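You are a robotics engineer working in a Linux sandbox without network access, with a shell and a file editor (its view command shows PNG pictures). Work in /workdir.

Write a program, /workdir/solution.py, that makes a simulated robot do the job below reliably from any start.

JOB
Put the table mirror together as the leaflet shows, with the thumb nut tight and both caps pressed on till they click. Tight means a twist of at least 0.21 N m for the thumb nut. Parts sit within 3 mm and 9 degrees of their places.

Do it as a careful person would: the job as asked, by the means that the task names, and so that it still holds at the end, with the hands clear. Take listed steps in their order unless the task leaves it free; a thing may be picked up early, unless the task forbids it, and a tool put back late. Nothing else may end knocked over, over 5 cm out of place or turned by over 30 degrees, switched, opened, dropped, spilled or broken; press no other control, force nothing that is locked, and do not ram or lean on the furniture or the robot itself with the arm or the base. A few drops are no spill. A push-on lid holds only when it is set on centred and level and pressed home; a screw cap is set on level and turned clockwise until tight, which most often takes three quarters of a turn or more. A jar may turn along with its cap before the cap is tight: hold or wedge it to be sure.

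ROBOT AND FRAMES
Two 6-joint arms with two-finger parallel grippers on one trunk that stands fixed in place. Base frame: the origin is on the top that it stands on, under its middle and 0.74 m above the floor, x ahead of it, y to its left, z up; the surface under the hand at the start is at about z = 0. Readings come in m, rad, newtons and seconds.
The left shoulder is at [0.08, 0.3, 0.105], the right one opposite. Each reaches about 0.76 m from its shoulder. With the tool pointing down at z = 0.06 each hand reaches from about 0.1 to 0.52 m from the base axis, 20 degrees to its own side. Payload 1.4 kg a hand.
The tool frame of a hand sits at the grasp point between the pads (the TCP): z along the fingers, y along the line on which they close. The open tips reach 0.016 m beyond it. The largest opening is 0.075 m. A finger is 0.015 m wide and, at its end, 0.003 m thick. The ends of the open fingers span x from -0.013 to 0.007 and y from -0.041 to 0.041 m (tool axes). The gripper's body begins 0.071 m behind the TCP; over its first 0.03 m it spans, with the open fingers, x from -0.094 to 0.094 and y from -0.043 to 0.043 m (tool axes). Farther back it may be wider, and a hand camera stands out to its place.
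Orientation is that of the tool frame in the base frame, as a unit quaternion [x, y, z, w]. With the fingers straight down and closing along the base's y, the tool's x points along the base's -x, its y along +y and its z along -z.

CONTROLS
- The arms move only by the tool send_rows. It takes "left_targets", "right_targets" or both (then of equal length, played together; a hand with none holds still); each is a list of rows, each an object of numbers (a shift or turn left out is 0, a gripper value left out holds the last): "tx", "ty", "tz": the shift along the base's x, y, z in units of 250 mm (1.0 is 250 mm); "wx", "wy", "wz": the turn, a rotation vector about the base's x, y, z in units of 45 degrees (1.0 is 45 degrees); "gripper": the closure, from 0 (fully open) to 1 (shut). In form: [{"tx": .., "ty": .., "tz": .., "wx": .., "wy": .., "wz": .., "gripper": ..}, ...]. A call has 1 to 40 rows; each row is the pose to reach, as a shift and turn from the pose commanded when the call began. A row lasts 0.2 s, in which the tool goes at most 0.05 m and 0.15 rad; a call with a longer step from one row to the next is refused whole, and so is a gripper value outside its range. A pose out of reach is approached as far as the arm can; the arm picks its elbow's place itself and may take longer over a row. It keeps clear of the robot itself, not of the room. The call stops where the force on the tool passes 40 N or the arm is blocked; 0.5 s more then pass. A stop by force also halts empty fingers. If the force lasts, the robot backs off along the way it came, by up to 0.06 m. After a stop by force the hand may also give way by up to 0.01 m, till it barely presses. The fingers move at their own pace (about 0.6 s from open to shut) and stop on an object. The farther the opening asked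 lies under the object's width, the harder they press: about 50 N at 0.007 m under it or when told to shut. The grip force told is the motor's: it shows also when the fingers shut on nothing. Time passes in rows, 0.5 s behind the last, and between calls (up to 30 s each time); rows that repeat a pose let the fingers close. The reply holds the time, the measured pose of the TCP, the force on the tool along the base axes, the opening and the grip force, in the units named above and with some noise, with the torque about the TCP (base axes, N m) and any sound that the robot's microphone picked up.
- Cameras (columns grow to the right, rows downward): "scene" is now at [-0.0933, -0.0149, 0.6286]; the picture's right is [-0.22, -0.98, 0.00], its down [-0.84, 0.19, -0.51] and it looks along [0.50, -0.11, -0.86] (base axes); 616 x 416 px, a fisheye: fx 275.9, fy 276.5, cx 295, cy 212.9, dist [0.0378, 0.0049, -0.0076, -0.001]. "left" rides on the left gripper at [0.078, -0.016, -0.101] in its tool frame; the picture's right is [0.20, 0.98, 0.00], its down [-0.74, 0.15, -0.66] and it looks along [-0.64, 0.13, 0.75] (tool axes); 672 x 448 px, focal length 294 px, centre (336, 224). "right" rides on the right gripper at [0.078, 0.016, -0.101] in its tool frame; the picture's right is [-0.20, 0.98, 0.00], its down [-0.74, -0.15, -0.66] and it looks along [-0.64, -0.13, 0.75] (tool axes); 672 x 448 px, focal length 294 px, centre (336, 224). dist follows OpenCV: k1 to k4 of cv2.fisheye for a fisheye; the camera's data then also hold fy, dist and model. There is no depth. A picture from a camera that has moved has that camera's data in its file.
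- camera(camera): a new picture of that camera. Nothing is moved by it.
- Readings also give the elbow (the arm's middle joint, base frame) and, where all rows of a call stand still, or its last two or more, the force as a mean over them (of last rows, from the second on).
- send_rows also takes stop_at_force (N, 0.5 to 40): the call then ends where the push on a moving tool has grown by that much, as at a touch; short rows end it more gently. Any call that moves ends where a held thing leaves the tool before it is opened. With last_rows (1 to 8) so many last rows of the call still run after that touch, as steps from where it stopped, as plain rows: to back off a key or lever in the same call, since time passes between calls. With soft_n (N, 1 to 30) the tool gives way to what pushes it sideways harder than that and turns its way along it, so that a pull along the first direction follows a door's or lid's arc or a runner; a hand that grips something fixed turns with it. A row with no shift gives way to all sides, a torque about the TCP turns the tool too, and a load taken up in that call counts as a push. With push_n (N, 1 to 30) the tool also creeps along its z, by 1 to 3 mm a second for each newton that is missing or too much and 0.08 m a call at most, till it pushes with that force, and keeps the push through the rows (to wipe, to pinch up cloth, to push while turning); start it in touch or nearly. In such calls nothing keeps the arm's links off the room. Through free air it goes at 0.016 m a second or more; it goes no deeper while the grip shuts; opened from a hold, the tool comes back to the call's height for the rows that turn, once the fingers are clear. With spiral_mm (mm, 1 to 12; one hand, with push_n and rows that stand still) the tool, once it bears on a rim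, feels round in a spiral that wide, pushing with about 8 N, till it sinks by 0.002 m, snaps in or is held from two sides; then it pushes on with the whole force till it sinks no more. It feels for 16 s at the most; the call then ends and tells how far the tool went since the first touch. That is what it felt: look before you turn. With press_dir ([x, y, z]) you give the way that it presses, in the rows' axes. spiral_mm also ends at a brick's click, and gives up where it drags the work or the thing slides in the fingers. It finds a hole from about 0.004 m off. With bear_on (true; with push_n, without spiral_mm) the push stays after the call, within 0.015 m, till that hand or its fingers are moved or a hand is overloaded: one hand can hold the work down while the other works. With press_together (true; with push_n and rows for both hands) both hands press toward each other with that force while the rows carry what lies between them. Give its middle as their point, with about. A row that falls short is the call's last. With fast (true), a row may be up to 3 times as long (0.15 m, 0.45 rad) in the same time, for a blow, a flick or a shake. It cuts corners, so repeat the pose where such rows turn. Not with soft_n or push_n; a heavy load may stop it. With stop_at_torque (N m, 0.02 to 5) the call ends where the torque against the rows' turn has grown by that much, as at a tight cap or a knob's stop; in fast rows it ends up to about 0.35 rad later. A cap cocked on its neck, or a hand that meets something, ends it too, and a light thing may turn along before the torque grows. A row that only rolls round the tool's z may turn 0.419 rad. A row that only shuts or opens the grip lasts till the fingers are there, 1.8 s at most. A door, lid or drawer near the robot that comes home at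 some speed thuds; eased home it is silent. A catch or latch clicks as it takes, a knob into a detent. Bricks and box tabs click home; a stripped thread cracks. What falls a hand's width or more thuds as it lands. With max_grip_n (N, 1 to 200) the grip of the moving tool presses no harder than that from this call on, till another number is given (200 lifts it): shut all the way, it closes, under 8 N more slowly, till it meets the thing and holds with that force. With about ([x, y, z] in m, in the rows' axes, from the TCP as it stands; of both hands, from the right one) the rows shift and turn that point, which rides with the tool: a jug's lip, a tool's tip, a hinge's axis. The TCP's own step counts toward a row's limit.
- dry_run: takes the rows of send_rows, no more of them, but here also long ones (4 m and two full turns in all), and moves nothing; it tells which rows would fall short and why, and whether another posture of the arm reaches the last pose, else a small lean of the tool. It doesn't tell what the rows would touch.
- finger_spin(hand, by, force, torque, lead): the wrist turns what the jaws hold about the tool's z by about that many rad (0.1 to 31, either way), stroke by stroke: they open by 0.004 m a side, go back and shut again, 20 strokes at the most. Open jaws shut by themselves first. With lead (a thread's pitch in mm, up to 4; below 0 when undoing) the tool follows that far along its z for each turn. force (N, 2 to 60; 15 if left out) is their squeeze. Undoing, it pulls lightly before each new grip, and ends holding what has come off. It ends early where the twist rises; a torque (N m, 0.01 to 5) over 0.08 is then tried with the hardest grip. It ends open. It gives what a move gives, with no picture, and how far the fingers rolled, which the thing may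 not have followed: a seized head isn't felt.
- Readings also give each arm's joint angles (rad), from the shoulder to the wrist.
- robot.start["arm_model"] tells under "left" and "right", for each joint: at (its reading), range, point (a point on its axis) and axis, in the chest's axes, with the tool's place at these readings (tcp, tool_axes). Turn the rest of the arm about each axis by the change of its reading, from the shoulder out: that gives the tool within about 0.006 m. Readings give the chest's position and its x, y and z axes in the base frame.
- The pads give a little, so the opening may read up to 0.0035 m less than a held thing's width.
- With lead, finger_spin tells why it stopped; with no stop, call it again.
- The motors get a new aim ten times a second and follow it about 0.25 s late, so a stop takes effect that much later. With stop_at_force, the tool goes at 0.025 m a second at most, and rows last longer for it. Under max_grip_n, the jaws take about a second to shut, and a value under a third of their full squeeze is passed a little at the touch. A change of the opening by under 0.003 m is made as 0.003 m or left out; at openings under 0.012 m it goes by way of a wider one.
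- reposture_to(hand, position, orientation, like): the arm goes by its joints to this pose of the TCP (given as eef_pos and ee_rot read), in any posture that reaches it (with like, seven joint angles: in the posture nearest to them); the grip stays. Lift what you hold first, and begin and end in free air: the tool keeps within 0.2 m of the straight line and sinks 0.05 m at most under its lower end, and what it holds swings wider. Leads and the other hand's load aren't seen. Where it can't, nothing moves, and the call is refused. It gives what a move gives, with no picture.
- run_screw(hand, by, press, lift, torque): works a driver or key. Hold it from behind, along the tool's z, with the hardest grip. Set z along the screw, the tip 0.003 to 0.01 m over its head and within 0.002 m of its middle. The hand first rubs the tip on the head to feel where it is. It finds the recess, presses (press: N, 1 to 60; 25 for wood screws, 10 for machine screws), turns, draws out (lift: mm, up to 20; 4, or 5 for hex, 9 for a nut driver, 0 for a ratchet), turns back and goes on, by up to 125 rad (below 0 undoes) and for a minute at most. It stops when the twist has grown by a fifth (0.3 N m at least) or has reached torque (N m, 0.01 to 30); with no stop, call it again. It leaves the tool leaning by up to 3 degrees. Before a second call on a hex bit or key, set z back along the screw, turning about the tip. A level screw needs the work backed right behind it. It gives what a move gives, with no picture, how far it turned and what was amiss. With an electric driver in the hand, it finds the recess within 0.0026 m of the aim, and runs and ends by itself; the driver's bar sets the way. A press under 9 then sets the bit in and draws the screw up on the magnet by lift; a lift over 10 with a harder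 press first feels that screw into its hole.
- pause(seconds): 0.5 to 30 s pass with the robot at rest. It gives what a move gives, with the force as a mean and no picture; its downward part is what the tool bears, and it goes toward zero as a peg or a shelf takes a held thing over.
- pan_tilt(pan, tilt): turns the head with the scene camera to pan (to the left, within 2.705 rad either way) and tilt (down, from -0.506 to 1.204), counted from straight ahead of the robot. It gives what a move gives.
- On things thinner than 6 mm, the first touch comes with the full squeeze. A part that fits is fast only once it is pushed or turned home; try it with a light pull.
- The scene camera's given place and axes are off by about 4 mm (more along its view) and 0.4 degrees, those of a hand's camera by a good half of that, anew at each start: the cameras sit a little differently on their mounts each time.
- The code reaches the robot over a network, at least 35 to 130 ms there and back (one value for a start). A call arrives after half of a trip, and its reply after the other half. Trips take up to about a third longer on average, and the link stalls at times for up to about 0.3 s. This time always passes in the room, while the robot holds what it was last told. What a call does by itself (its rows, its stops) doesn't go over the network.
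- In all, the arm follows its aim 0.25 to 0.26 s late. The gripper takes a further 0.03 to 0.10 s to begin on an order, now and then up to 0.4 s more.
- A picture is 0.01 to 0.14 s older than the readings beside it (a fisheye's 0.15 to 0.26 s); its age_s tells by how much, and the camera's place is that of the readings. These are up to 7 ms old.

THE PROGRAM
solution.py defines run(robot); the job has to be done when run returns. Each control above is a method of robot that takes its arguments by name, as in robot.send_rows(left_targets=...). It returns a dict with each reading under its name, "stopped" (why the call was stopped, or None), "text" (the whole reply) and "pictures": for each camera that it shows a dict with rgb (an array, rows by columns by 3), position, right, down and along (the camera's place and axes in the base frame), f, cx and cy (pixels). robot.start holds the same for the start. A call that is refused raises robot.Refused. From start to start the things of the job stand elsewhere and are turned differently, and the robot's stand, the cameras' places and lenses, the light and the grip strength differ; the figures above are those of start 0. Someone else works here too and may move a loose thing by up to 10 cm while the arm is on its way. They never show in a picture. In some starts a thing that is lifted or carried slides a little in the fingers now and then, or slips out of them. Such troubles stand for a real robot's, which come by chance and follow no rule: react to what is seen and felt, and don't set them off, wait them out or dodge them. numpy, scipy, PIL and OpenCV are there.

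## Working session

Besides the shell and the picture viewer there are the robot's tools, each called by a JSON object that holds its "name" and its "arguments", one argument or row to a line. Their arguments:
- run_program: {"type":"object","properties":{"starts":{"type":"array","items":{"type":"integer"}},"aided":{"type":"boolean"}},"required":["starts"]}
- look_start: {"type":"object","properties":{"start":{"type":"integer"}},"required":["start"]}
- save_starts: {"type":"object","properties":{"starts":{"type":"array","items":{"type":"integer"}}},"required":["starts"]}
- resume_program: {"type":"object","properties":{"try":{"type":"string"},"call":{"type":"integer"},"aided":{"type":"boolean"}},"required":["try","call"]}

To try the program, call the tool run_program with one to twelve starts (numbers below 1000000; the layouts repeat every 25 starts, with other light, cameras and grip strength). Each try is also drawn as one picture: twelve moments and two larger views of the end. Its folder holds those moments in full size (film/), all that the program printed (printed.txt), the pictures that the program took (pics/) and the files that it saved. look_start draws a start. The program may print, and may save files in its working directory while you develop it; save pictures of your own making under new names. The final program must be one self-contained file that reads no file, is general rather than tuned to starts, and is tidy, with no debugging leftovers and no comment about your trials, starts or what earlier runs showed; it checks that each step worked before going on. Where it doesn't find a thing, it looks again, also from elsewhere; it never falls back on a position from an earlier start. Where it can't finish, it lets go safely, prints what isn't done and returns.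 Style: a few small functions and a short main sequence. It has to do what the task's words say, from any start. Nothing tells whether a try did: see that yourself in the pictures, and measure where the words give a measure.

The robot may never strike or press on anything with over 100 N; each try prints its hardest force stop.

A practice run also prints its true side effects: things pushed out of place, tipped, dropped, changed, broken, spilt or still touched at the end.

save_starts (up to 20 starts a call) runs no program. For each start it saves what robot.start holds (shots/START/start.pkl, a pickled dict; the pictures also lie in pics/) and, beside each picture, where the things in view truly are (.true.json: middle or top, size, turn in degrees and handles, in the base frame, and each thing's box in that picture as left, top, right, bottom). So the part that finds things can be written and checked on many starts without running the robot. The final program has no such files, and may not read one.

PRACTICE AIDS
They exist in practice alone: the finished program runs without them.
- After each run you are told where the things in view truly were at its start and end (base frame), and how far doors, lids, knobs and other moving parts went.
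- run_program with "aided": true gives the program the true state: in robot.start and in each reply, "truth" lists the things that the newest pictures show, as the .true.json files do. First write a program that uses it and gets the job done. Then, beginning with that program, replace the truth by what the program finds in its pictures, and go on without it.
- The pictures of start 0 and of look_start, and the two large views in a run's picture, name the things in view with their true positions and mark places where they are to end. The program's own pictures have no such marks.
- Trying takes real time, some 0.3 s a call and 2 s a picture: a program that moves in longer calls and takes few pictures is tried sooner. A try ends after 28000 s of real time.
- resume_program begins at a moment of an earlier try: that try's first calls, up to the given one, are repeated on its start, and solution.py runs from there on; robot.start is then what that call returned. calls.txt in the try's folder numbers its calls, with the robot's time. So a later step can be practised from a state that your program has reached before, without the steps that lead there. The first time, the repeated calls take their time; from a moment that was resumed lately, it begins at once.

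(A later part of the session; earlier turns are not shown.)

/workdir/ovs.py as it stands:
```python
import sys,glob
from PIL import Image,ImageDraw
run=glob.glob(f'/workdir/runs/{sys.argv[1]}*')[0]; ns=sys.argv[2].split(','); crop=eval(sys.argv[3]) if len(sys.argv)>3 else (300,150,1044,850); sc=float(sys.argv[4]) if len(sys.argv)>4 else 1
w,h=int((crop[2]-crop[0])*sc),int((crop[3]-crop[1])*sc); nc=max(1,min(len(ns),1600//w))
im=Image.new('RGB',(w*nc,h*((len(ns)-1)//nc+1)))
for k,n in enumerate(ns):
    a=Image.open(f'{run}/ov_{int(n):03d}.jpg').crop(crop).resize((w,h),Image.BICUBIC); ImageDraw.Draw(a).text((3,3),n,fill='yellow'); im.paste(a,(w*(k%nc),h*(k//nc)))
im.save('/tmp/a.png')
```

```bash
cd /workdir; cut -c1-170 runs/024_start0/printed.txt | head -345
```

```text
[9] look l hant 0.92/186
[17] look r hant 0.93/180
[17] CHECKPOINT foot
[18] guess s leaflet 1.2 [0.57 0.05]
[18] guess s foot 1.06 [ 0.19 -0.19]
[18] guess s rack 0.72 [ 0.59 -0.31]
[18] guess s holder 0.98 [0.27 0.02]
[18] guess s crossbar 1.12 [0.14 0.06]
[18] guess s column 1.21 [ 0.37 -0.12]
[18] guess s cap 1 0.99 [ 0.4 -0.3]
[18] guess s cap 2 0.55 [-0.05  0.35]
[18] guess s nut 1.45 [ 0.47 -0.34]
[18] look s foo 0.92/100 rac 0.78/114 hol 0.73/102 !cro 0.63/136 col 0.81/36 cap1 0.78/30 nut 0.91/22
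[19] guess l cap 2 0 
[19] look l 
[20] guess r cap 2 1.12 [ 0.49 -0.45]
[20] look r col 0.90/104 cap1 0.87/64 cap2 0.85/50
[22] look r mir 0.97/114 cap1 0.79/107 nut 0.81/69 cap2 0.87/66
[24] look r foo 0.98/149 cro 0.95/47 hol 0.94/88 pos2 0.82/136 pos1 0.86/130 col 0.88/83
[26] look r rac 0.97/36 foo 0.93/159 mir 0.96/79 col 0.95/110 cap1 0.81/88 nut 0.78/65
[28] look r rac 0.91/103 mir 0.90/86 cap1 0.88/120 nut 0.82/79 cap2 0.92/72
[29] site [ 200. -120.    0.    0.    0.   60.]
[29] pick foot right 0 0.9876016904421305
[31] look r foo 0.97/168 hol 0.90/66 pos1 0.84/71 cap1 0.86/58
[34] look r foo 0.95/152 hol 0.96/56 col 0.90/90
[34] steer right [-0.5  0.2 -1.4 -0.3 -0.3 -0.6]
[36] look r foo 0.93/159 hol 0.96/50 col 0.82/99
[36] steer right [-0.   0.4 -0.1  0.   0.   0.1]
[38] look r foo 0.95/157 hol 0.96/48 col 0.88/121
[40] look r foo 0.93/156 hol 0.98/44 col 0.82/125
[40] in hand [-0.  -0.  -0.2  0.1  0.1  0.2]
[42] look r foo 0.98/154 hol 0.83/55 cro 0.90/112 col 0.78/143
[42] steer foot [ 5.   1.1  1.7  0.8  0.2 -0.8]
[44] look r foo 0.99/154 hol 0.76/40 cro 0.88/111 col 0.85/143
[44] steer foot [-1.   1.3 -1.3  0.3  0.7 -0.1]
[45] lower 2 [ 0.9 -0.6  3.5 -0.2  0.1  0.1] [1.5, 2.6, -3.1]
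[46] lower -1 [-0.4 -0.9  0.2 -0.1  0.3  0.2] [0.8, 2.2, -0.4]
[47] lower -3 [-0.1 -0.9  0.1 -0.1  0.2  0.2] [-0.2, 2.7, 2.7]
[51] look r foo 0.99/154 hol 0.84/147 !pos1 0.55/141 cro 0.88/111 col 0.85/111 cap1 0.86/22
[51] CHECKPOINT column
[54] look s foo 0.83/104 rac 0.79/109 !cro 0.63/133 hol 0.72/98 !pos2 0.55/40 !pos1 0.59/38 mir 0.78/76 col 0.79/36 cap1 0.75/34 nut 0.95/22
[56] look r hol 0.94/81 pos1 0.84/83 pos2 0.85/73 cro 0.70/144
[57] in place? column [163.2  -4.6 -16.    0.    0.   -4. ]
[57] pick column right 1 1.2951349029530301
[59] look r hol 0.93/73 pos1 0.91/83 rac 0.94/85 col 0.97/172 mir 0.99/85 cap1 0.88/16
[62] look r pos1 0.88/67 hol 0.89/99 rac 0.90/144 col 0.95/208
[62] steer right [-0.6 -0.2 -1.9  0.1 -0.2  0.1]
[64] look r pos1 0.86/70 hol 0.89/102 rac 0.90/133 col 0.98/210
[64] steer right [-0.2  1.3  0.   0.1  0.1 -0.1]
[66] look r pos1 0.85/68 hol 0.87/102 rac 0.91/131 col 0.97/210
[66] steer right [ 0.4  0.9  1.1 -0.   0.2 -0.3]
[68] look r pos1 0.87/69 hol 0.91/102 rac 0.91/131 col 0.94/125
[70] look r pos1 0.90/99 hol 0.92/112 rac 0.91/139 col 0.97/126
[70] in hand [-0.4 -0.1 -1.1 -0.1 -0.1 -0. ]
[72] look r foo 1.00/110 col 0.79/126 hol 0.87/74 cro 0.93/102 pos2 0.88/124 cap1 0.92/101
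[72] steer column [ 1.1 -0.4  9.   0.1 -0.4 -0.4]
[74] look r foo 1.00/112 col 0.88/125 hol 0.92/66 cro 0.96/103 pos2 0.85/118 cap1 0.96/72
[74] steer column [-0.3  1.3 -0.2  0.   0.4  0.1]
[76] look r foo 1.00/113 col 0.85/125 hol 0.88/67 cro 0.95/102 pos2 0.86/118 cap1 0.93/72
[76] steer column [-0.5  0.8 -0.8  0.3  0.1  0.2]
[78] look r foo 1.00/113 col 0.87/125 hol 0.90/68 cro 0.96/100 pos2 0.86/118 cap1 0.94/87
[78] steer column [-0.5 -1.7 -1.1 -0.5 -0.1  0.2]
[80] look r foo 1.00/111 col 0.81/125 hol 0.94/68 cro 0.95/101 pos2 0.85/125 cap1 0.95/80
[80] steer column [ 0.6  0.7  1.5  0.1 -0.3  0.1]
[81] lower 70 [-0.6 -0.3 69.4  0.   0.3 -0.3] [-1.0, -0.3, 1.5]
[82] lower 66 [-0.6 -0.6 65.6 -0.1  0.4 -0.3] [0.4, -0.2, 1.7]
[83] lower 62 [-0.7 -1.  61.4 -0.1  0.4 -0.3] [0.1, 1.0, 0.4]
[84] lower 56 [-0.9 -0.5 54.4 -0.1  0.5 -0.4] [0.3, 0.2, 0.3]
[85] lower 48 [-1.2  0.4 48.2  0.1  0.4 -0.3] [1.5, -1.5, 1.6]
[86] lower 42 [-1.3  0.2 41.3  0.1  0.4 -0.2] [0.7, -1.1, 1.3]
[87] lower 34 [-1.2  0.1 34.7  0.1  0.4 -0.3] [1.1, -0.3, 1.7]
[88] lower 28 [-1.   0.2 27.9  0.   0.4 -0.3] [-0.5, -0.9, 2.0]
[89] lower 21 [-1.1  0.  20.5  0.2  0.3 -0.3] [-0.2, -0.1, 1.8]
[90] lower 14 [-0.8  0.2 14.   0.1  0.4 -0.3] [-0.8, -0.3, 2.0]
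[91] lower 7 [-0.8  0.   6.5  0.3  0.3 -0.3] [-0.7, -0.2, 1.4]
[92] lower 0 [-0.8  0.   0.4  0.2  0.3 -0.2] [0.0, -0.7, 4.9]
[93] lower -3 [-0.8  0.   0.3  0.2  0.3 -0.2] [-0.3, -0.5, 7.4]
[95] look r foo 0.95/148 hol 0.92/112 cro 0.95/112 pos2 0.89/61 col 0.96/108
[95] sunk [-0.5  0.3  0.3  0.4  0.4  0. ]
[98] look r foo 0.97/150 hol 0.90/63 cro 0.95/151 pos1 0.68/175 pos2 0.92/25 col 0.94/151 cap1 0.91/101
[98] in place? column [ 0.1  0.5  0.1  0.  -0.  -2. ]
done: column
[98] CHECKPOINT crossbar
[100] look s foo 0.83/104 rac 0.75/109 !cro 0.63/133 hol 0.70/98 !pos2 0.58/39 !pos1 0.65/39 mir 0.76/77 col 0.86/37 cap1 0.81/32 nut 0.88/22
[102] look r hol 0.91/80 pos1 0.85/82 pos2 0.84/72 cro 0.67/143
[103] in place? crossbar [-120.  -144.   -66.1    0.1   -0.    69.5]
[103] pick crossbar right 1 1.2942089474507439
[105] look r hol 0.90/57 pos2 0.97/116 cro 0.96/188
[108] look r hol 0.89/36 pos2 1.00/18 cro 0.87/176
[108] steer right [ 0.6  0.1 -2.6 -0.1  0.2  0.1]
[110] look r hol 0.79/36 pos2 0.93/15 cro 0.90/174
[110] steer right [ 0.4  0.  -0.1 -0.1  0.2  0.1]
[112] look r hol 0.84/35 pos2 1.00/16 cro 0.86/104
[114] look r hol 0.88/34 pos2 1.00/21 cro 0.81/106
[114] in hand [-0.8 -0.1  1.3 -0.1 -0.3  0. ]
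[116] look r cro 0.81/107 foo 1.00/174 hol 0.87/71 !pos1 0.50/77 col 0.95/53
[116] steer crossbar [-0.4 -0.7  7.6  0.6 -0.3 -0.2]
[118] look r cro 0.79/105 foo 1.00/181 hol 0.91/74 !pos1 0.49/83 col 0.95/58
[118] steer crossbar [-0.6  0.3 -0.3  0.1  0.2 -0.7]
[120] look r cro 0.81/105 foo 1.00/181 hol 0.84/76 !pos1 0.46/88 col 0.96/55
[120] steer crossbar [-1.  -0.2  0.9 -0.2  0.1  0.2]
[122] look r cro 0.80/104 foo 1.00/183 hol 0.84/78 !pos1 0.51/92 col 0.96/54
[122] steer crossbar [-0.1 -0.4 -0.  -0.2 -0.1  0.2]
[123] lower 20 [ 0.2  0.4 18.9  0.2  0.  -0.2] [2.6, 1.4, 1.3]
[124] lower 16 [ 0.4  0.4 16.7  0.2  0.  -0.2] [-0.1, -0.1, 0.6]
[125] lower 12 [ 0.3  0.4 13.5  0.2  0.1 -0.3] [0.0, -0.1, 1.6]
[126] lower 6 [ 0.4  0.3  7.5  0.2  0.1 -0.3] [0.3, 0.0, 3.4]
[127] lower -1 [-0.5  0.1  0.4  0.2  0.4 -0.4] [0.3, 0.2, 3.0]
[128] lower -3 [-0.5  0.1  0.2  0.2  0.3 -0.4] [0.4, 1.0, 6.1]
[130] look r cro 0.80/100 foo 0.99/218 hol 0.83/70 !pos1 0.40/88 col 0.94/50
[130] sunk [-0.8  0.2  0.6  0.2  0.4 -0.1]
[133] look r cro 0.83/182 foo 1.00/236 hol 0.84/131 !pos1 0.53/107 col 0.93/51
[133] in place? crossbar [-0.2 -0.3  0.5  0.1  0.2  0. ]
done: crossbar
[133] CHECKPOINT nut
[135] look s foo 0.74/73 !cro 0.47/138 rac 0.76/111 hol 0.72/99 !pos2 0.53/40 !pos1 0.63/39 mir 0.77/78 col 0.87/19 cap1 0.83/32 nut 0.91/22
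[135] in place? nut [ 267.5 -224.   -75.3   -0.    -0.1  -11.5]
[135] pick nut right 0 1.4537938706871945
[137] look r rac 0.98/60 mir 0.99/23 nut 0.79/131 cap1 0.89/99 cap2 0.88/92
[140] look r rac 1.00/25 nut 0.94/152 cap1 0.84/102 cap2 0.95/81
[140] steer right [ 0.  -3.4 -1.   0.7 -0.1 -0.7]
[142] look r rac 1.00/25 nut 0.94/156 cap1 0.87/106 cap2 0.93/88
[142] steer right [-0.8  0.2  0.1 -0.1 -0.3 -0. ]
[144] look r rac 1.00/28 nut 0.93/97 cap1 0.82/106 cap2 0.85/50
[146] look r rac 0.97/38 nut 0.98/95 cap1 0.86/99 cap2 0.91/48
[146] in hand [ 0.3 -0.1  0.2  0.2 -0.5  0. ]
[148] look r cro 0.91/93 foo 1.00/270 hol 0.86/95 pos2 0.87/102 pos1 0.75/96 nut 0.89/95 col 0.95/61 cap1 0.95/66
[148] steer nut [ 0.5 -0.5  8.6  0.2 -0.3  0.4]
[150] look r cro 0.89/96 foo 1.00/284 hol 0.90/96 pos2 0.92/108 pos1 0.81/97 nut 0.92/95 col 0.99/67 cap1 0.92/67
[150] steer nut [-1.  -1.2 -0.2 -0.3  0.1 -0. ]
[152] look r cro 0.88/94 foo 0.99/290 hol 0.87/100 pos2 0.89/107 pos1 0.79/89 nut 0.92/95 col 0.98/66 cap1 0.91/67
[152] steer nut [ 0.2  0.1 -0.1 -0.1 -0.1 -0. ]
[153] lower 10 [-0.7  0.7 10.7  0.2 -0.1  0.3] [-0.4, 0.0, 3.2]
[154] lower 6 [-0.7  0.7 10.1  0.3 -0.2  0.3] [1.1, 0.9, 6.6]
[155] lower 3 [-0.7  0.8 10.3  0.4 -0.3  0.4] [1.4, 0.4, 10.2]
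[157] look r cro 0.89/94 foo 1.00/288 hol 0.88/98 pos2 0.92/109 pos1 0.78/74 nut 0.96/95 col 0.95/65 cap1 0.93/69
[157] sunk [-1.1  1.  10.8  0.5 -0.4  0.5]
[159] look r cro 0.89/95 foo 1.00/281 hol 0.87/97 pos2 0.91/105 pos1 0.73/86 nut 0.92/95 col 0.96/63 cap1 0.92/68
[159] steer nut [ 1.2  1.1  0.7  0.4 -0.5  0.5]
[161] look r cro 0.82/94 foo 0.99/269 hol 0.89/97 pos2 0.89/108 pos1 0.77/103 nut 0.94/95 col 0.97/61 cap1 0.91/69
[161] steer nut [-1.6  0.5  0.9  0.2  0.3 -0.1]
[163] look r cro 0.71/95 foo 1.00/284 hol 0.91/98 pos2 0.90/107 pos1 0.76/94 nut 0.94/95 col 0.98/64 cap1 0.93/68
[163] steer nut [ 1.   0.3  0.2 -0.2 -0.1 -0.1]
[165] look r cro 0.87/94 foo 0.99/272 hol 0.88/98 pos2 0.91/108 pos1 0.74/97 nut 0.92/96 col 0.95/64 cap1 0.94/70
[165] steer nut [-0.5 -0.2 -0.  -0.  -0.   0.2]
[166] lower 10 [ 0.  -0.4 10.3  0.1  0.  -0. ] [1.0, -0.9, 5.4]
[167] lower 6 [ 0.1 -0.3 10.2  0.1  0.  -0.1] [1.2, -0.3, 6.5]
[168] lower 3 [ 0.1 -0.3 10.   0.1  0.  -0.1] [2.5, 0.2, 10.8]
[170] look r cro 0.90/95 foo 0.99/284 hol 0.86/100 pos2 0.90/112 pos1 0.81/88 nut 0.90/96 col 0.97/65 cap1 0.89/70
[170] sunk [-1.7 -1.  10.6  0.1  0.1 -0.1]
[172] look r cro 0.85/95 foo 1.00/264 hol 0.87/97 pos2 0.90/106 pos1 0.79/101 nut 0.92/96 col 0.95/63 cap1 0.91/68
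[172] steer nut [-1.6 -1.7  1.1  0.1 -0.1 -0.2]
[174] look r cro 0.88/95 foo 1.00/284 hol 0.89/97 pos2 0.92/107 pos1 0.80/89 nut 0.93/96 col 0.97/64 cap1 0.91/68
[174] steer nut [-0.3 -0.4  0.8 -0.  -0.1 -0. ]
[175] lower 10 [-0.1 -0.3  9.7 -0.2  0.3 -0. ] [0.9, 0.2, 2.3]
[176] lower 6 [-0.  -0.7  5.5 -0.4  0.3 -0.2] [0.3, -2.0, 2.0]
[177] lower 3 [-0.4 -0.8  5.  -0.5  0.4 -0.2] [2.0, -0.4, 5.4]
[178] lower -3 [-0.4 -0.6  4.8 -0.5  0.5 -0.2] [3.0, 0.8, 12.4]
[180] look r cro 0.93/95 foo 0.99/293 hol 0.90/102 pos2 0.91/116 pos1 0.82/80 nut 0.96/96 col 0.98/72 cap1 0.90/70
[180] sunk [ 0.2 -1.   5.4 -0.8  0.5 -0.2]
[183] look r cro 0.90/93 foo 1.00/238 hol 0.88/89 pos2 0.85/90 pos1 0.93/34 nut 0.93/133 col 0.96/55
[183] in place? nut [ 0.2  0.1  6.7 -0.5 -0.  -0.1]
[185] look r cro 0.91/104 foo 0.97/268 hol 0.94/66 pos1 0.88/75 pos2 0.82/72 nut 0.86/130 col 0.94/51
[188] look r cro 0.92/102 foo 0.95/280 hol 0.97/66 pos1 0.92/93 pos2 0.91/106 nut 0.91/153 col 0.92/71
[188] steer right [-0.2 -0.6 -1.4  0.2  0.  -0.2]
[190] look r cro 0.92/101 foo 0.91/283 hol 0.91/67 pos1 0.90/97 pos2 0.92/103 nut 0.92/153 col 0.94/74
[190] steer right [ 0.3  0.7  0.6  0.1  0.  -0.1]
[193] stroke [0.34, -0.12, 0.09] [1.0, 1.4, 3.0]
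[195] look r cro 0.95/109 foo 0.97/270 hol 0.93/106 pos2 0.95/108 pos1 0.88/91 nut 0.92/153 col 0.99/76
[195] nut [  0.2   0.    6.1  -0.2   0.1 -90.3] foot [ 199.5 -121.2    0.1    0.1    0.    59.9] bar 0.1599723000711893
[199] stroke [0.33, -0.01, 0.07] [1.2, 0.8, 3.6]
[201] look r cro 0.93/108 foo 0.94/280 hol 0.91/109 pos2 0.99/82 pos1 0.88/89 nut 0.95/152 col 1.00/78
[201] nut [  0.1   0.    5.7  -0.2   0.  -90.1] foot [ 199.5 -121.4    0.1    0.1    0.    60.1] bar -0.050031346292674424
[205] stroke [0.18, 0.11, 0.05] [1.9, 2.2, 1.7]
[207] look r cro 0.93/106 foo 0.95/283 hol 0.91/103 pos2 0.99/73 pos1 0.88/93 nut 0.95/153 col 1.00/78
[207] nut [  0.1   0.    5.3  -0.2  -0.  -89.5] foot [ 199.5 -121.5    0.1    0.1    0.    60. ] bar 0.054626882808238256
[211] stroke [0.06, 0.0, 0.07] [1.4, 2.0, 5.1]
[213] look r cro 0.95/108 foo 0.96/274 hol 0.96/98 pos2 0.96/102 pos1 0.88/93 nut 0.92/155 col 1.00/78
[213] nut [  0.1   0.    4.8  -0.2  -0.  -89.5] foot [ 199.2 -121.3    0.1    0.1    0.    59.8] bar 0.1927026333386438
[217] stroke [0.31, 0.01, 0.06] [1.4, 0.7, 3.6]
[219] look r cro 0.93/107 foo 0.97/292 hol 0.93/104 pos2 0.99/104 pos1 0.86/92 nut 0.93/155 col 0.99/75
[219] nut [  0.1   0.    4.4  -0.2   0.  -88.6] foot [ 199.2 -121.3    0.1    0.1    0.    60. ] bar 0.09017442619255449
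[223] stroke [0.29, -0.04, 0.08] [1.4, 1.4, 3.5]
[225] look r cro 0.92/108 foo 0.98/284 hol 0.91/107 pos2 0.97/111 pos1 0.87/91 nut 0.93/154 col 1.00/74
[225] nut [  0.1   0.    4.   -0.1   0.1 -88. ] foot [ 199.2 -121.3    0.1    0.1    0.    60. ] bar 0.11564195902223985
[229] stroke [0.29, 0.05, 0.09] [2.2, 0.6, 5.3]
[231] look r cro 0.96/105 foo 0.95/283 hol 0.94/110 pos2 0.99/122 pos1 0.83/90 nut 0.95/152 col 1.00/76
[231] nut [  0.1   0.    3.5  -0.1  -0.1 -87.7] foot [ 199.3 -121.6    0.1    0.1    0.    60.2] bar -0.01860871977373056
[235] stroke [0.29, -0.08, 0.07] [0.8, 0.5, 3.0]
[237] look r cro 0.92/108 foo 0.98/285 hol 0.92/110 pos2 0.99/125 pos1 0.85/88 nut 0.92/155 col 1.00/75
[237] nut [  0.1   0.    3.2  -0.2  -0.  -86.8] foot [ 199.1 -121.5    0.1    0.1    0.    60. ] bar 0.1226247699934673
[241] stroke [0.32, -0.06, 0.05] [0.8, 1.9, 2.9]
[243] look r cro 0.94/106 foo 0.99/286 hol 0.91/111 pos2 0.97/118 pos1 0.90/89 nut 0.94/155 col 1.00/74
[243] nut [  0.1   0.    2.8  -0.1  -0.  -86.1] foot [ 199.  -121.8    0.1    0.1    0.    60.2] bar 0.054041285337295145
[247] stroke [0.23, 0.02, 0.09] [1.6, 0.8, 4.8]
[249] look r cro 0.94/108 foo 0.94/282 hol 0.91/112 pos2 0.96/132 pos1 0.85/88 nut 0.92/153 col 1.00/74
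[249] nut [  0.1   0.    2.4  -0.2  -0.  -86.2] foot [ 199.  -121.8    0.1    0.1    0.1   60.2] bar 0.09286203204019056
[253] stroke [0.35, -0.06, 0.09] [0.8, 2.2, 3.1]
[255] look r cro 0.93/106 foo 0.98/286 hol 0.94/107 pos2 0.93/112 pos1 0.86/90 nut 0.90/156 col 0.99/74
[255] nut [  0.1   0.    1.9  -0.1   0.  -85.8] foot [ 198.8 -121.7    0.1    0.1    0.1   60.1] bar -0.014737421755427603
[259] stroke [0.32, -0.14, 0.08] [1.0, 0.5, 3.6]
[261] look r cro 0.91/108 foo 0.94/279 hol 0.92/109 pos2 0.98/119 pos1 0.86/87 nut 0.92/153 col 1.00/76
[261] nut [  0.1   0.    1.4  -0.1  -0.1 -85. ] foot [ 199.  -121.8    0.1    0.1    0.1   60.1] bar 0.060964989419434415
[265] stroke [0.08, -0.08, 0.09] [1.6, 3.1, 4.7]
[267] look r cro 0.96/103 foo 0.95/294 hol 0.90/112 pos2 0.95/128 pos1 0.85/88 nut 0.91/153 col 1.00/73
[267] nut [  0.1   0.    1.1  -0.2  -0.  -84.7] foot [ 199.  -121.7    0.1    0.1    0.1   60. ] bar 0.1357400820440891
[271] stroke [0.39, 0.0, 0.05] [1.1, 1.5, 2.0]
[273] look r cro 0.90/110 foo 0.99/286 hol 0.92/110 pos2 0.95/126 pos1 0.84/87 nut 0.93/155 col 1.00/74
[273] nut [  0.1   0.    0.7  -0.2  -0.  -83.8] foot [ 199.  -121.8    0.1    0.     0.1   60.1] bar 0.06130868048529355
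[277] send_rows STOP stopped in row 23 (right hand): the torque grew by the amount asked; the commanded pose is now the measured one stopped in row 23 (right hand): the t
[277] stroke [-0.04, -0.23, -0.15] [-1.5, -0.2, -0.6]
[279] look r cro 0.89/155 foo 0.99/258 hol 0.88/120 !pos1 0.57/51 nut 0.89/151 col 0.89/41
[279] nut [  0.    0.1   0.7  -0.1  -0.  -17.1] foot [ 199.8 -122.5    0.1    0.     0.1   61.3] bar -0.46677316849117884
[281] cinch -4 [0.01, -0.07, 0.04] [-1.6, -2.8, -1.6]
[282] cinch -3 [0.01, -0.05, 0.06] [2.5, 3.1, 1.2]
[283] cinch -2 [-0.04, 0.07, 0.05] [0.3, 2.0, 0.6]
[284] cinch -1 [0.01, -0.05, 0.03] [-3.0, -2.4, -1.9]
[285] cinch 0 [0.0, -0.07, 0.07] [-1.8, -1.8, -1.6]
[287] cinch 0 [-0.3, -0.13, -0.03] [-0.4, 3.1, 9.4]
[288] cinch 1 [-0.09, 0.03, 0.28] [0.5, 2.3, 11.3]
[289] cinch 2 [-0.09, -0.04, 0.34] [-1.0, 1.4, 9.7]
[290] cinch 3 [-0.07, -0.03, 0.37] [-0.4, 2.2, 11.1]
[291] cinch 4 [-0.1, -0.07, 0.34] [0.0, 2.8, 11.5]
[292] cinch 5 [-0.14, 0.04, 0.39] [0.1, 2.8, 11.9]
[293] cinch 6 [-0.1, 0.04, 0.36] [0.2, 1.9, 12.2]
[294] cinch 7 [-0.11, -0.01, 0.43] [-0.5, 2.8, 11.9]
[296] look r cro 0.83/113 foo 0.99/240 hol 0.86/65 !pos1 0.65/57 nut 0.90/155 col 0.94/53 cap1 0.94/63
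[296] nut [  0.    0.1   0.6  -0.   -0.1 -26.7] foot [ 199.8 -122.7    0.1    0.     0.    61.1] bar -0.6443370083895529
done: nut
[297] CHECKPOINT post1
[299] look s !foo 0.65/66 !cro 0.42/129 rac 0.75/112 hol 0.72/102 !pos2 0.59/38 !pos1 0.60/39 mir 0.79/76 col 0.89/19 !nut 0.56/33 cap1 0.81/33
[301] look r foo 1.00/237 cro 0.92/110 hol 0.97/33 pos1 0.97/71 nut 0.72/115 col 0.91/36
[302] in place? post 1 [-63.   20.1 -68.1   0.1   0.   74.5]
[302] pick post 1 right 1 1.4933678245459685
[304] look r foo 0.96/267 cro 0.91/109 pos1 0.67/140 hol 0.91/103 pos2 0.79/196 col 0.69/120 nut 0.69/151
[307] look r foo 0.90/122 cro 0.71/68 pos1 0.84/159 hol 0.73/115 !pos2 0.46/116 col 0.78/116
[307] steer right [ 2.4  3.5 -0.6 -0.2  0.2  0.5]
[309] look r foo 0.92/118 cro 0.86/65 pos1 0.91/161 hol 0.90/93 !pos2 0.33/123 col 0.72/93
[309] steer right [ 0.5 -0.6 -0.5  0.2  0.1  0.1]
[311] look r foo 0.87/117 cro 0.72/63 pos1 0.75/125 hol 0.89/97 pos2 0.78/37 col 0.81/91
[313] look r foo 0.97/72 pos1 0.87/107 cro 0.96/88 hol 0.94/112 !col 0.64/74
[313] in hand [-0.5 -0.2  0.7 -0.7 -0.5  0.1]
[315] look r cro 0.83/76 pos1 0.90/107 foo 1.00/38 hol 0.91/89 pos2 0.80/127
[315] steer post 1 [-0.5  0.6  7.3  0.3 -0.6 -0. ]
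[317] look r cro 0.83/79 pos1 0.90/107 foo 1.00/43 hol 0.94/88 pos2 0.82/129
[317] steer post 1 [ 0.9  0.7 -0.3 -0.1 -0.3 -0.2]
[319] look r cro 0.83/78 pos1 0.89/106 foo 1.00/43 hol 0.88/88 pos2 0.80/131
[319] steer post 1 [ 1.  -0.8 -0.3  0.3 -0.2  0.4]
[321] look r cro 0.85/77 pos1 0.88/105 foo 1.00/39 hol 0.90/88 pos2 0.82/131
[321] steer post 1 [-0.8  0.3 -0.3 -0.1  0.2 -0.1]
[323] look r cro 0.81/77 pos1 0.88/104 foo 1.00/41 hol 0.87/92 pos2 0.82/130
[323] steer post 1 [ 0.2  0.1  0.5 -0.1 -0.  -0.3]
[324] lower 20 [ 0.2  0.3 20.3  0.1  0.1  0.2] [2.9, 3.8, 1.0]
[325] lower 17 [-0.9  0.4 18.5  0.1  0.4  0.2] [2.5, 2.3, 1.0]
[326] lower 14 [-0.8  0.2 14.3  0.1  0.5  0.3] [1.9, 2.8, 1.5]
[327] lower 7 [-1.1  0.1  7.5  0.1  0.5  0.3] [2.1, 2.4, 1.6]
[328] lower 0 [-1.3  0.2  0.8  0.1  0.6  0.3] [2.1, 3.0, 1.8]
[329] lower -3 [-1.   0.2 -0.4  0.1  0.6  0.3] [2.3, 2.5, 2.3]
[331] look r cro 0.85/77 foo 1.00/43 pos1 0.89/115 hol 0.90/91 pos2 0.85/130 nut 1.00/48
[331] sunk [-0.5  0.1  0.8  0.3  0.1  0.6]
[334] look r cro 0.90/188 foo 1.00/133 pos1 0.85/137 hol 0.87/80 pos2 0.91/37 nut 0.88/137 col 0.98/30
[334] in place? post 1 [ 0.1 -0.4 -0.4 -0.1  0.5 -2. ]
done: post 1
[334] CHECKPOINT post2
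[336] look s !foo 0.60/67 !cro 0.50/121 rac 0.76/110 pos1 0.71/46 hol 0.69/111 !pos2 0.66/37 mir 0.74/77 col 1.00/19 !nut 0.51/33 cap1 0.76/34
[338] look r foo 0.95/213 cro 0.92/142 pos1 0.88/133 hol 0.93/117 nut 0.87/115 col 0.98/52
[339] in place? post 2 [-240.5  -43.8  -68.2    0.    -0.1   74.9]
[339] pick post 2 left 11 2.8693285725414306
[341] look l hol 0.87/138 pos2 0.86/114 pos1 0.93/80 foo 0.68/115 cro 0.71/144 !col 0.53/59
[343] look l hol 0.89/115 pos2 0.74/193 !pos1 0.51/144 foo 0.64/154 !cro 0.59/156 !col 0.62/60
[346] look l hol 0.71/105 !pos2 0.41/156 foo 0.91/107 col 0.88/38 pos2 0.82/238
[346] steer left [ 2.9  1.7 -0.2  1.6 -0.7  2.1]
[348] look l hol 0.69/107 !pos2 0.57/162 foo 0.94/102 col 0.94/31 pos2 0.84/243
[348] steer left [ 0.2 -0.5  1.1  2.6 -1.3  2.4]
[350] look l hol 0.68/110 !pos2 0.58/163 foo 0.93/95 cro 0.81/32 !col 0.59/47 pos2 0.81/238
[350] steer left [ 0.1 -0.8 -1.2  2.7 -1.2  2.3]
[352] look l hol 0.65/102 !pos2 0.50/160 foo 0.81/87 pos2 0.83/240
[352] steer left [ 2.4 -1.1 -0.1  2.6 -0.9  3.1]
[354] look l !pos2 0.32/161 hol 0.69/101 pos1 0.77/43 foo 0.67/98 !cro 0.69/41 pos2 0.73/240
[354] steer left [ 0.4  0.2 -1.4  2.  -0.4  2.6]
[356] look l !pos2 0.51/83 hol 0.69/99 foo 0.67/103
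[358] look l !pos2 0.51/113 hol 0.68/99 foo 0.78/100 cro 0.84/27 col 0.90/30 !pos2 0.56/115 pos2 0.72/206
[358] in hand [ -2.3   0.4 -13.1  -3.7 -10.9  -1.5]
[360] look l !pos2 0.43/197 foo 1.00/62 cro 0.82/124 pos1 0.85/114 hol 0.95/20 col 0.72/60 nut 0.69/151 pos2 0.64/298
[360] steer post 2 [-11.5   0.1  12.4  -1.    1.1   1.5]
[362] look l pos2 0.76/265 foo 0.95/99 cro 0.85/123 pos1 0.75/74 hol 0.94/40 nut 0.66/145 col 0.75/84
[362] steer post 2 [ 7.6  2.6 -3.4  1.4 -1.3  1. ]
[364] look l pos2 0.70/299 foo 1.00/83 cro 0.80/124 pos1 0.81/123 hol 0.95/27 nut 0.65/150 col 0.84/75
[364] steer post 2 [ 2.7 -0.9 -2.5  0.7 -0.5  0.2]
[366] look l pos2 0.77/299 foo 0.98/86 cro 0.88/126 pos1 0.80/116 hol 0.81/24 col 0.75/79 nut 0.66/150
[366] steer post 2 [-2.   1.3 -1.2  0.4  0.2 -0.2]
[368] look l pos2 0.72/151 foo 0.99/80 cro 0.90/120 pos1 0.77/123 hol 0.84/24 col 0.78/72 !nut 0.63/151
[368] steer post 2 [ 0.2  0.4  0.3 -0.1  0.1 -0. ]
[369] lower 20 [-0.7 -0.3 20.7 -0.2  0.2 -0. ] [0.2, -6.5, 2.0]
[370] lower 17 [-0.3 -0.6 19.8 -0.4  0.3  0. ] [-0.8, -7.1, 1.9]
[371] lower 14 [ 0.3 -1.4 18.8 -0.7  0.4  0.2] [0.0, -5.8, 3.1]
[372] lower 7 [ 1.1 -2.7 17.  -1.2  0.4  0.3] [-0.5, -4.6, 4.7]
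[374] look l pos2 0.69/297 foo 1.00/73 cro 0.93/119 pos1 0.79/132 hol 0.80/22 !nut 0.62/155 col 0.76/65
[374] sunk [ 1.7 -2.5 24.7 -1.2  0.6  0.5]
[376] look l pos2 0.69/150 foo 0.98/72 cro 0.95/118 pos1 0.81/131 hol 0.82/22 !nut 0.62/154 col 0.74/64
[376] steer post 2 [ 2.8 -1.6 -0.3 -1.2  0.5  0.6]
[378] look l pos2 0.72/150 foo 0.98/65 cro 0.93/119 pos1 0.84/120 hol 0.85/19 nut 0.66/154 col 0.78/56
[378] steer post 2 [ 0.2 -0.9  3.9 -0.5  0.4  0.3]
[380] look l pos2 0.73/150 foo 1.00/80 cro 0.98/122 pos1 0.81/113 hol 0.91/21 col 0.79/72 nut 0.64/152
[380] steer post 2 [-0.5  1.3 -0.6  0.5  0.  -0.2]
[382] look l pos2 0.75/259 foo 0.99/78 cro 0.94/121 pos1 0.92/108 hol 0.82/21 !nut 0.62/155 col 0.83/71
[382] steer post 2 [-0.1 -1.5 -3.8 -0.1 -0.2  0. ]
[384] look l pos2 0.71/151 foo 0.80/80 cro 0.92/128 pos1 0.87/117 hol 0.91/24 col 0.85/74 !nut 0.63/152
[384] steer post 2 [ 0.8  0.9 -3.3  0.2 -0.4  0.1]
[384] TROUBLE the left hand does not get to its place
trouble: the left hand does not get to its place
[387] look s !foo 0.57/68 pos2 0.78/36 !cro 0.46/125 rac 0.73/111 !pos1 0.63/47 !hol 0.63/124 mir 0.73/77 col 0.95/19 !nut 0.44/33 cap1 0.76/34
[389] look r foo 0.90/210 cro 0.92/134 pos1 0.84/138 hol 0.95/120 nut 0.84/114 col 1.00/53
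[390] in place? post 2 [453.6 209.4 132.    5.9   0.9  33.2]
[392] look l pos2 0.71/252 foo 0.94/54 cro 0.94/117 pos1 0.80/126 hol 0.88/20 !nut 0.63/157 col 0.69/47
[392] steer post 2 [ 2.6 -2.8  3.3 -1.  -0.4  0.2]
[394] look l pos2 0.74/264 foo 1.00/57 cro 0.97/121 pos1 0.73/127 hol 0.95/20 col 0.77/52 nut 0.65/153
[394] steer post 2 [-0.4 -0.1  6.4 -0.3  0.4  0.3]
[396] look l pos2 0.74/268 foo 0.99/76 cro 0.97/124 pos1 0.83/121 hol 0.91/22 col 0.74/67 !nut 0.61/153
[396] steer post 2 [-0.2  0.3 -1.   0.2 -0.1  0. ]
[397] lower 20 [ 0.9 -0.6 19.2 -0.1 -0.2  0.1] [-0.5, -6.1, 1.9]
[398] lower 17 [ 0.9 -0.7 18.9 -0.4  0.1  0.1] [0.4, -6.0, 3.5]
[399] lower 14 [ 0.8 -0.7 18.8 -0.4  0.2  0.1] [-1.1, -6.3, 4.1]
[400] lower 7 [ 1.  -1.1 18.4 -0.9  0.6  0.2] [-0.9, -4.4, 6.0]
[402] look l pos2 0.72/221 foo 0.99/86 cro 0.96/116 pos1 0.88/125 hol 0.87/23 col 0.72/78 !nut 0.59/155
[402] sunk [ 0.7 -1.2 18.  -1.1  0.8  0.1]
[404] look l pos2 0.70/285 foo 1.00/64 cro 0.94/117 pos1 0.88/128 !nut 0.64/155 col 0.76/54
[404] steer post 2 [ 2.5 -1.1  1.2 -2.2  0.5 -0.1]
[406] look l pos2 0.76/286 foo 1.00/75 cro 0.96/127 pos1 0.88/116 hol 0.90/21 col 0.83/67 nut 0.65/153
[406] steer post 2 [-1.   1.1 -0.3 -0.2 -0.1 -0.2]
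[408] look l pos2 0.66/288 foo 0.99/77 cro 0.96/120 pos1 0.89/112 hol 0.95/20 nut 0.65/154 col 0.78/68
[408] steer post 2 [-0.4  0.1 -0.8  0.1  0.2 -0.1]
[409] lower 20 [ 0.  -0.6 26.1 -0.2  0.2  0. ] [0.9, -4.2, 1.1]
[411] look l pos2 0.67/287 foo 1.00/66 cro 0.92/124 pos1 0.88/113 hol 0.95/19 !nut 0.64/156 col 0.89/61
[411] sunk [-0.5 -2.7 25.3 -0.7  0.   0. ]
[413] look l pos2 0.70/289 foo 0.99/68 cro 0.94/126 pos1 0.86/113 hol 0.95/20 !nut 0.63/155 col 0.89/62
[413] steer post 2 [-0.9 -3.3  0.2 -0.7 -0.   0. ]
[415] look l pos2 0.68/289 foo 0.97/72 cro 0.92/121 pos1 0.81/128 hol 1.00/24 !nut 0.62/150 col 0.83/61
[415] steer post 2 [-0.2  0.8  5.1  0.1  0.4  0. ]
[417] look l pos2 0.68/288 foo 1.00/83 cro 0.94/125 pos1 0.81/121 hol 0.92/25 col 0.83/75 nut 0.65/150
[417] steer post 2 [-0.4 -0.5 -1.8 -0.   0.   0.1]
[419] look l pos2 0.68/291 foo 1.00/80 cro 0.91/121 pos1 0.83/123 hol 0.96/25 nut 0.65/150 col 0.87/71
[419] steer post 2 [-0.1 -0.2 -0.5 -0.1 -0.   0. ]
[420] lower 20 [ 0.3  0.  20.8  0.1 -0.3 -0.2] [1.0, -6.7, 3.2]
[421] lower 17 [-0.3 -0.5 20.3 -0.1 -0.1 -0.2] [0.1, -6.8, 2.9]
```

```bash
cd /workdir; cut -c1-170 runs/024_start0/printed.txt | sed -n 346,375p; python ovs.py 024_start0 341,343,346,350,354,356,358,360 "(200,0,1200,896)" 0.4
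```

```text
[422] lower 14 [-0.8 -0.7 20.  -0.4  0.3 -0.3] [1.2, -5.4, 4.3]
[424] look l pos2 0.71/291 foo 0.98/80 cro 0.96/121 pos1 0.84/123 hol 0.89/23 !nut 0.62/153 col 0.77/70
[424] sunk [ 0.3 -0.2 24.9 -0.5  0.4 -0.2]
[426] look l pos2 0.74/292 foo 0.97/81 cro 0.90/119 pos1 0.88/122 hol 0.88/23 !nut 0.63/152 col 0.71/71
[426] steer post 2 [-0.2  0.8 -0.8 -0.3  0.3 -0.3]
[428] look l pos2 0.73/292 foo 1.00/80 cro 0.94/127 pos1 0.88/117 hol 0.83/24 !nut 0.61/152 col 0.77/73
[428] steer post 2 [-0.8  0.7 -1.4  0.1 -0.1 -0.2]
[430] look l pos2 0.68/292 foo 1.00/76 cro 0.93/126 pos1 0.87/121 hol 0.84/25 !nut 0.63/152 col 0.80/70
[430] steer post 2 [ 0.2  0.4 -0.6  0.2 -0.1  0.1]
[431] lower 20 [ 0.3 -1.5 21.5 -0.3 -0.1  0.3] [1.3, -6.3, 1.1]
[432] lower 17 [ 0.5 -2.3 17.9 -0.3 -0.3  0.3] [-0.6, -6.9, 4.1]
[433] lower 14 [ 0.5 -2.3 17.7 -0.5 -0.   0.3] [-0.5, -6.3, 4.1]
[434] lower 7 [ 0.6 -2.3 17.4 -0.8  0.4  0.3] [-0.4, -5.4, 4.9]
[436] look l pos2 0.69/254 foo 1.00/71 cro 0.94/118 pos1 0.87/121 hol 0.86/21 !nut 0.63/158 col 0.78/65
[436] sunk [ 1.6 -4.6 22.  -1.5  0.5  0.4]
[437] TROUBLE the post 2 does not go into its place
trouble: the post 2 does not go into its place
[438] send_rows STOP stopped in row 39 (left hand): the held thing left the tool; the commanded pose is now the measured one heard: thud | stopped in row 39 (left hand): 
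[438] TROUBLE the post 2 has slipped out of the fingers
[438] TROUBLE the left arm is at the end of its reach
trouble: the left arm is at the end of its reach
[439] look s !foo 0.63/67 !cro 0.49/120 rac 0.74/111 !pos1 0.68/46 hol 0.65/124 mir 0.80/78 col 0.97/19 !nut 0.48/33 cap1 0.73/34
[440] look l 
[441] look r cap1 0.88/65
[443] look r foo 0.96/200 cro 0.88/104 pos1 0.96/78 hol 0.92/77 nut 0.81/75 col 1.00/48
[444] look s foo 0.74/66 !cro 0.56/95 !rac 0.51/27 !pos1 0.68/45 !hol 0.64/124 !mir 0.53/42 col 0.95/19
[446] look r 
[447] look s !foo 0.65/67 !cro 0.50/118 rac 0.73/111 !pos1 0.68/45 hol 0.66/124 mir 0.85/78 col 0.93/19 !nut 0.53/33 cap1 0.72/34 !cap2 0.67/31
[449] look r cap2 0.87/109
[450] look s !foo 0.63/67 !cro 0.51/118 rac 0.74/111 !pos1 0.67/45 hol 0.65/123 mir 0.77/78 col 0.84/19 !nut 0.50/33 cap1 0.76/34 cap2 0.81/31
```

View /tmp/a.png

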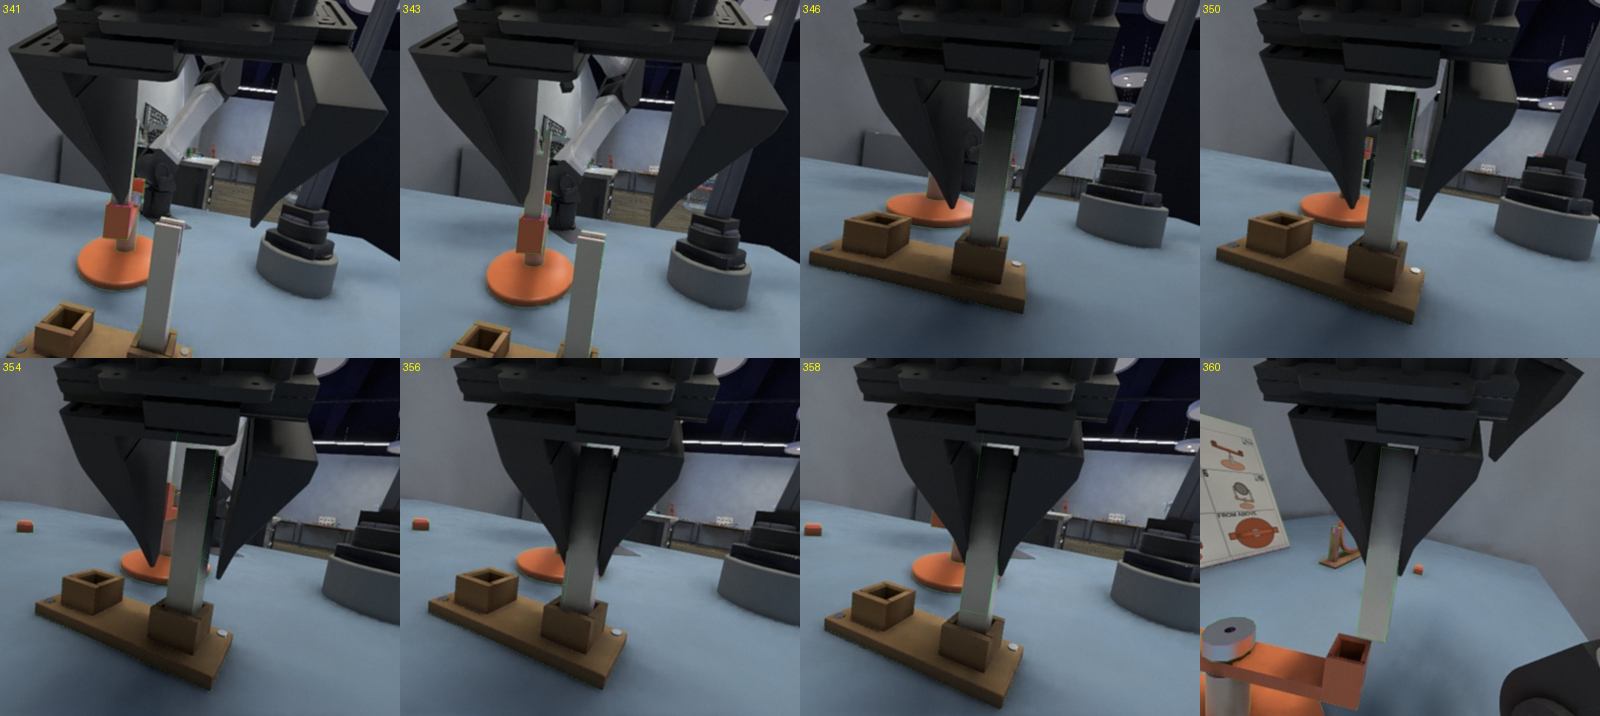

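```bash
cd /workdir; python ovs.py 024_start0 346,356,358,360,368,374 "(500,180,1000,800)" 1.05
```

```text
(no output)
```

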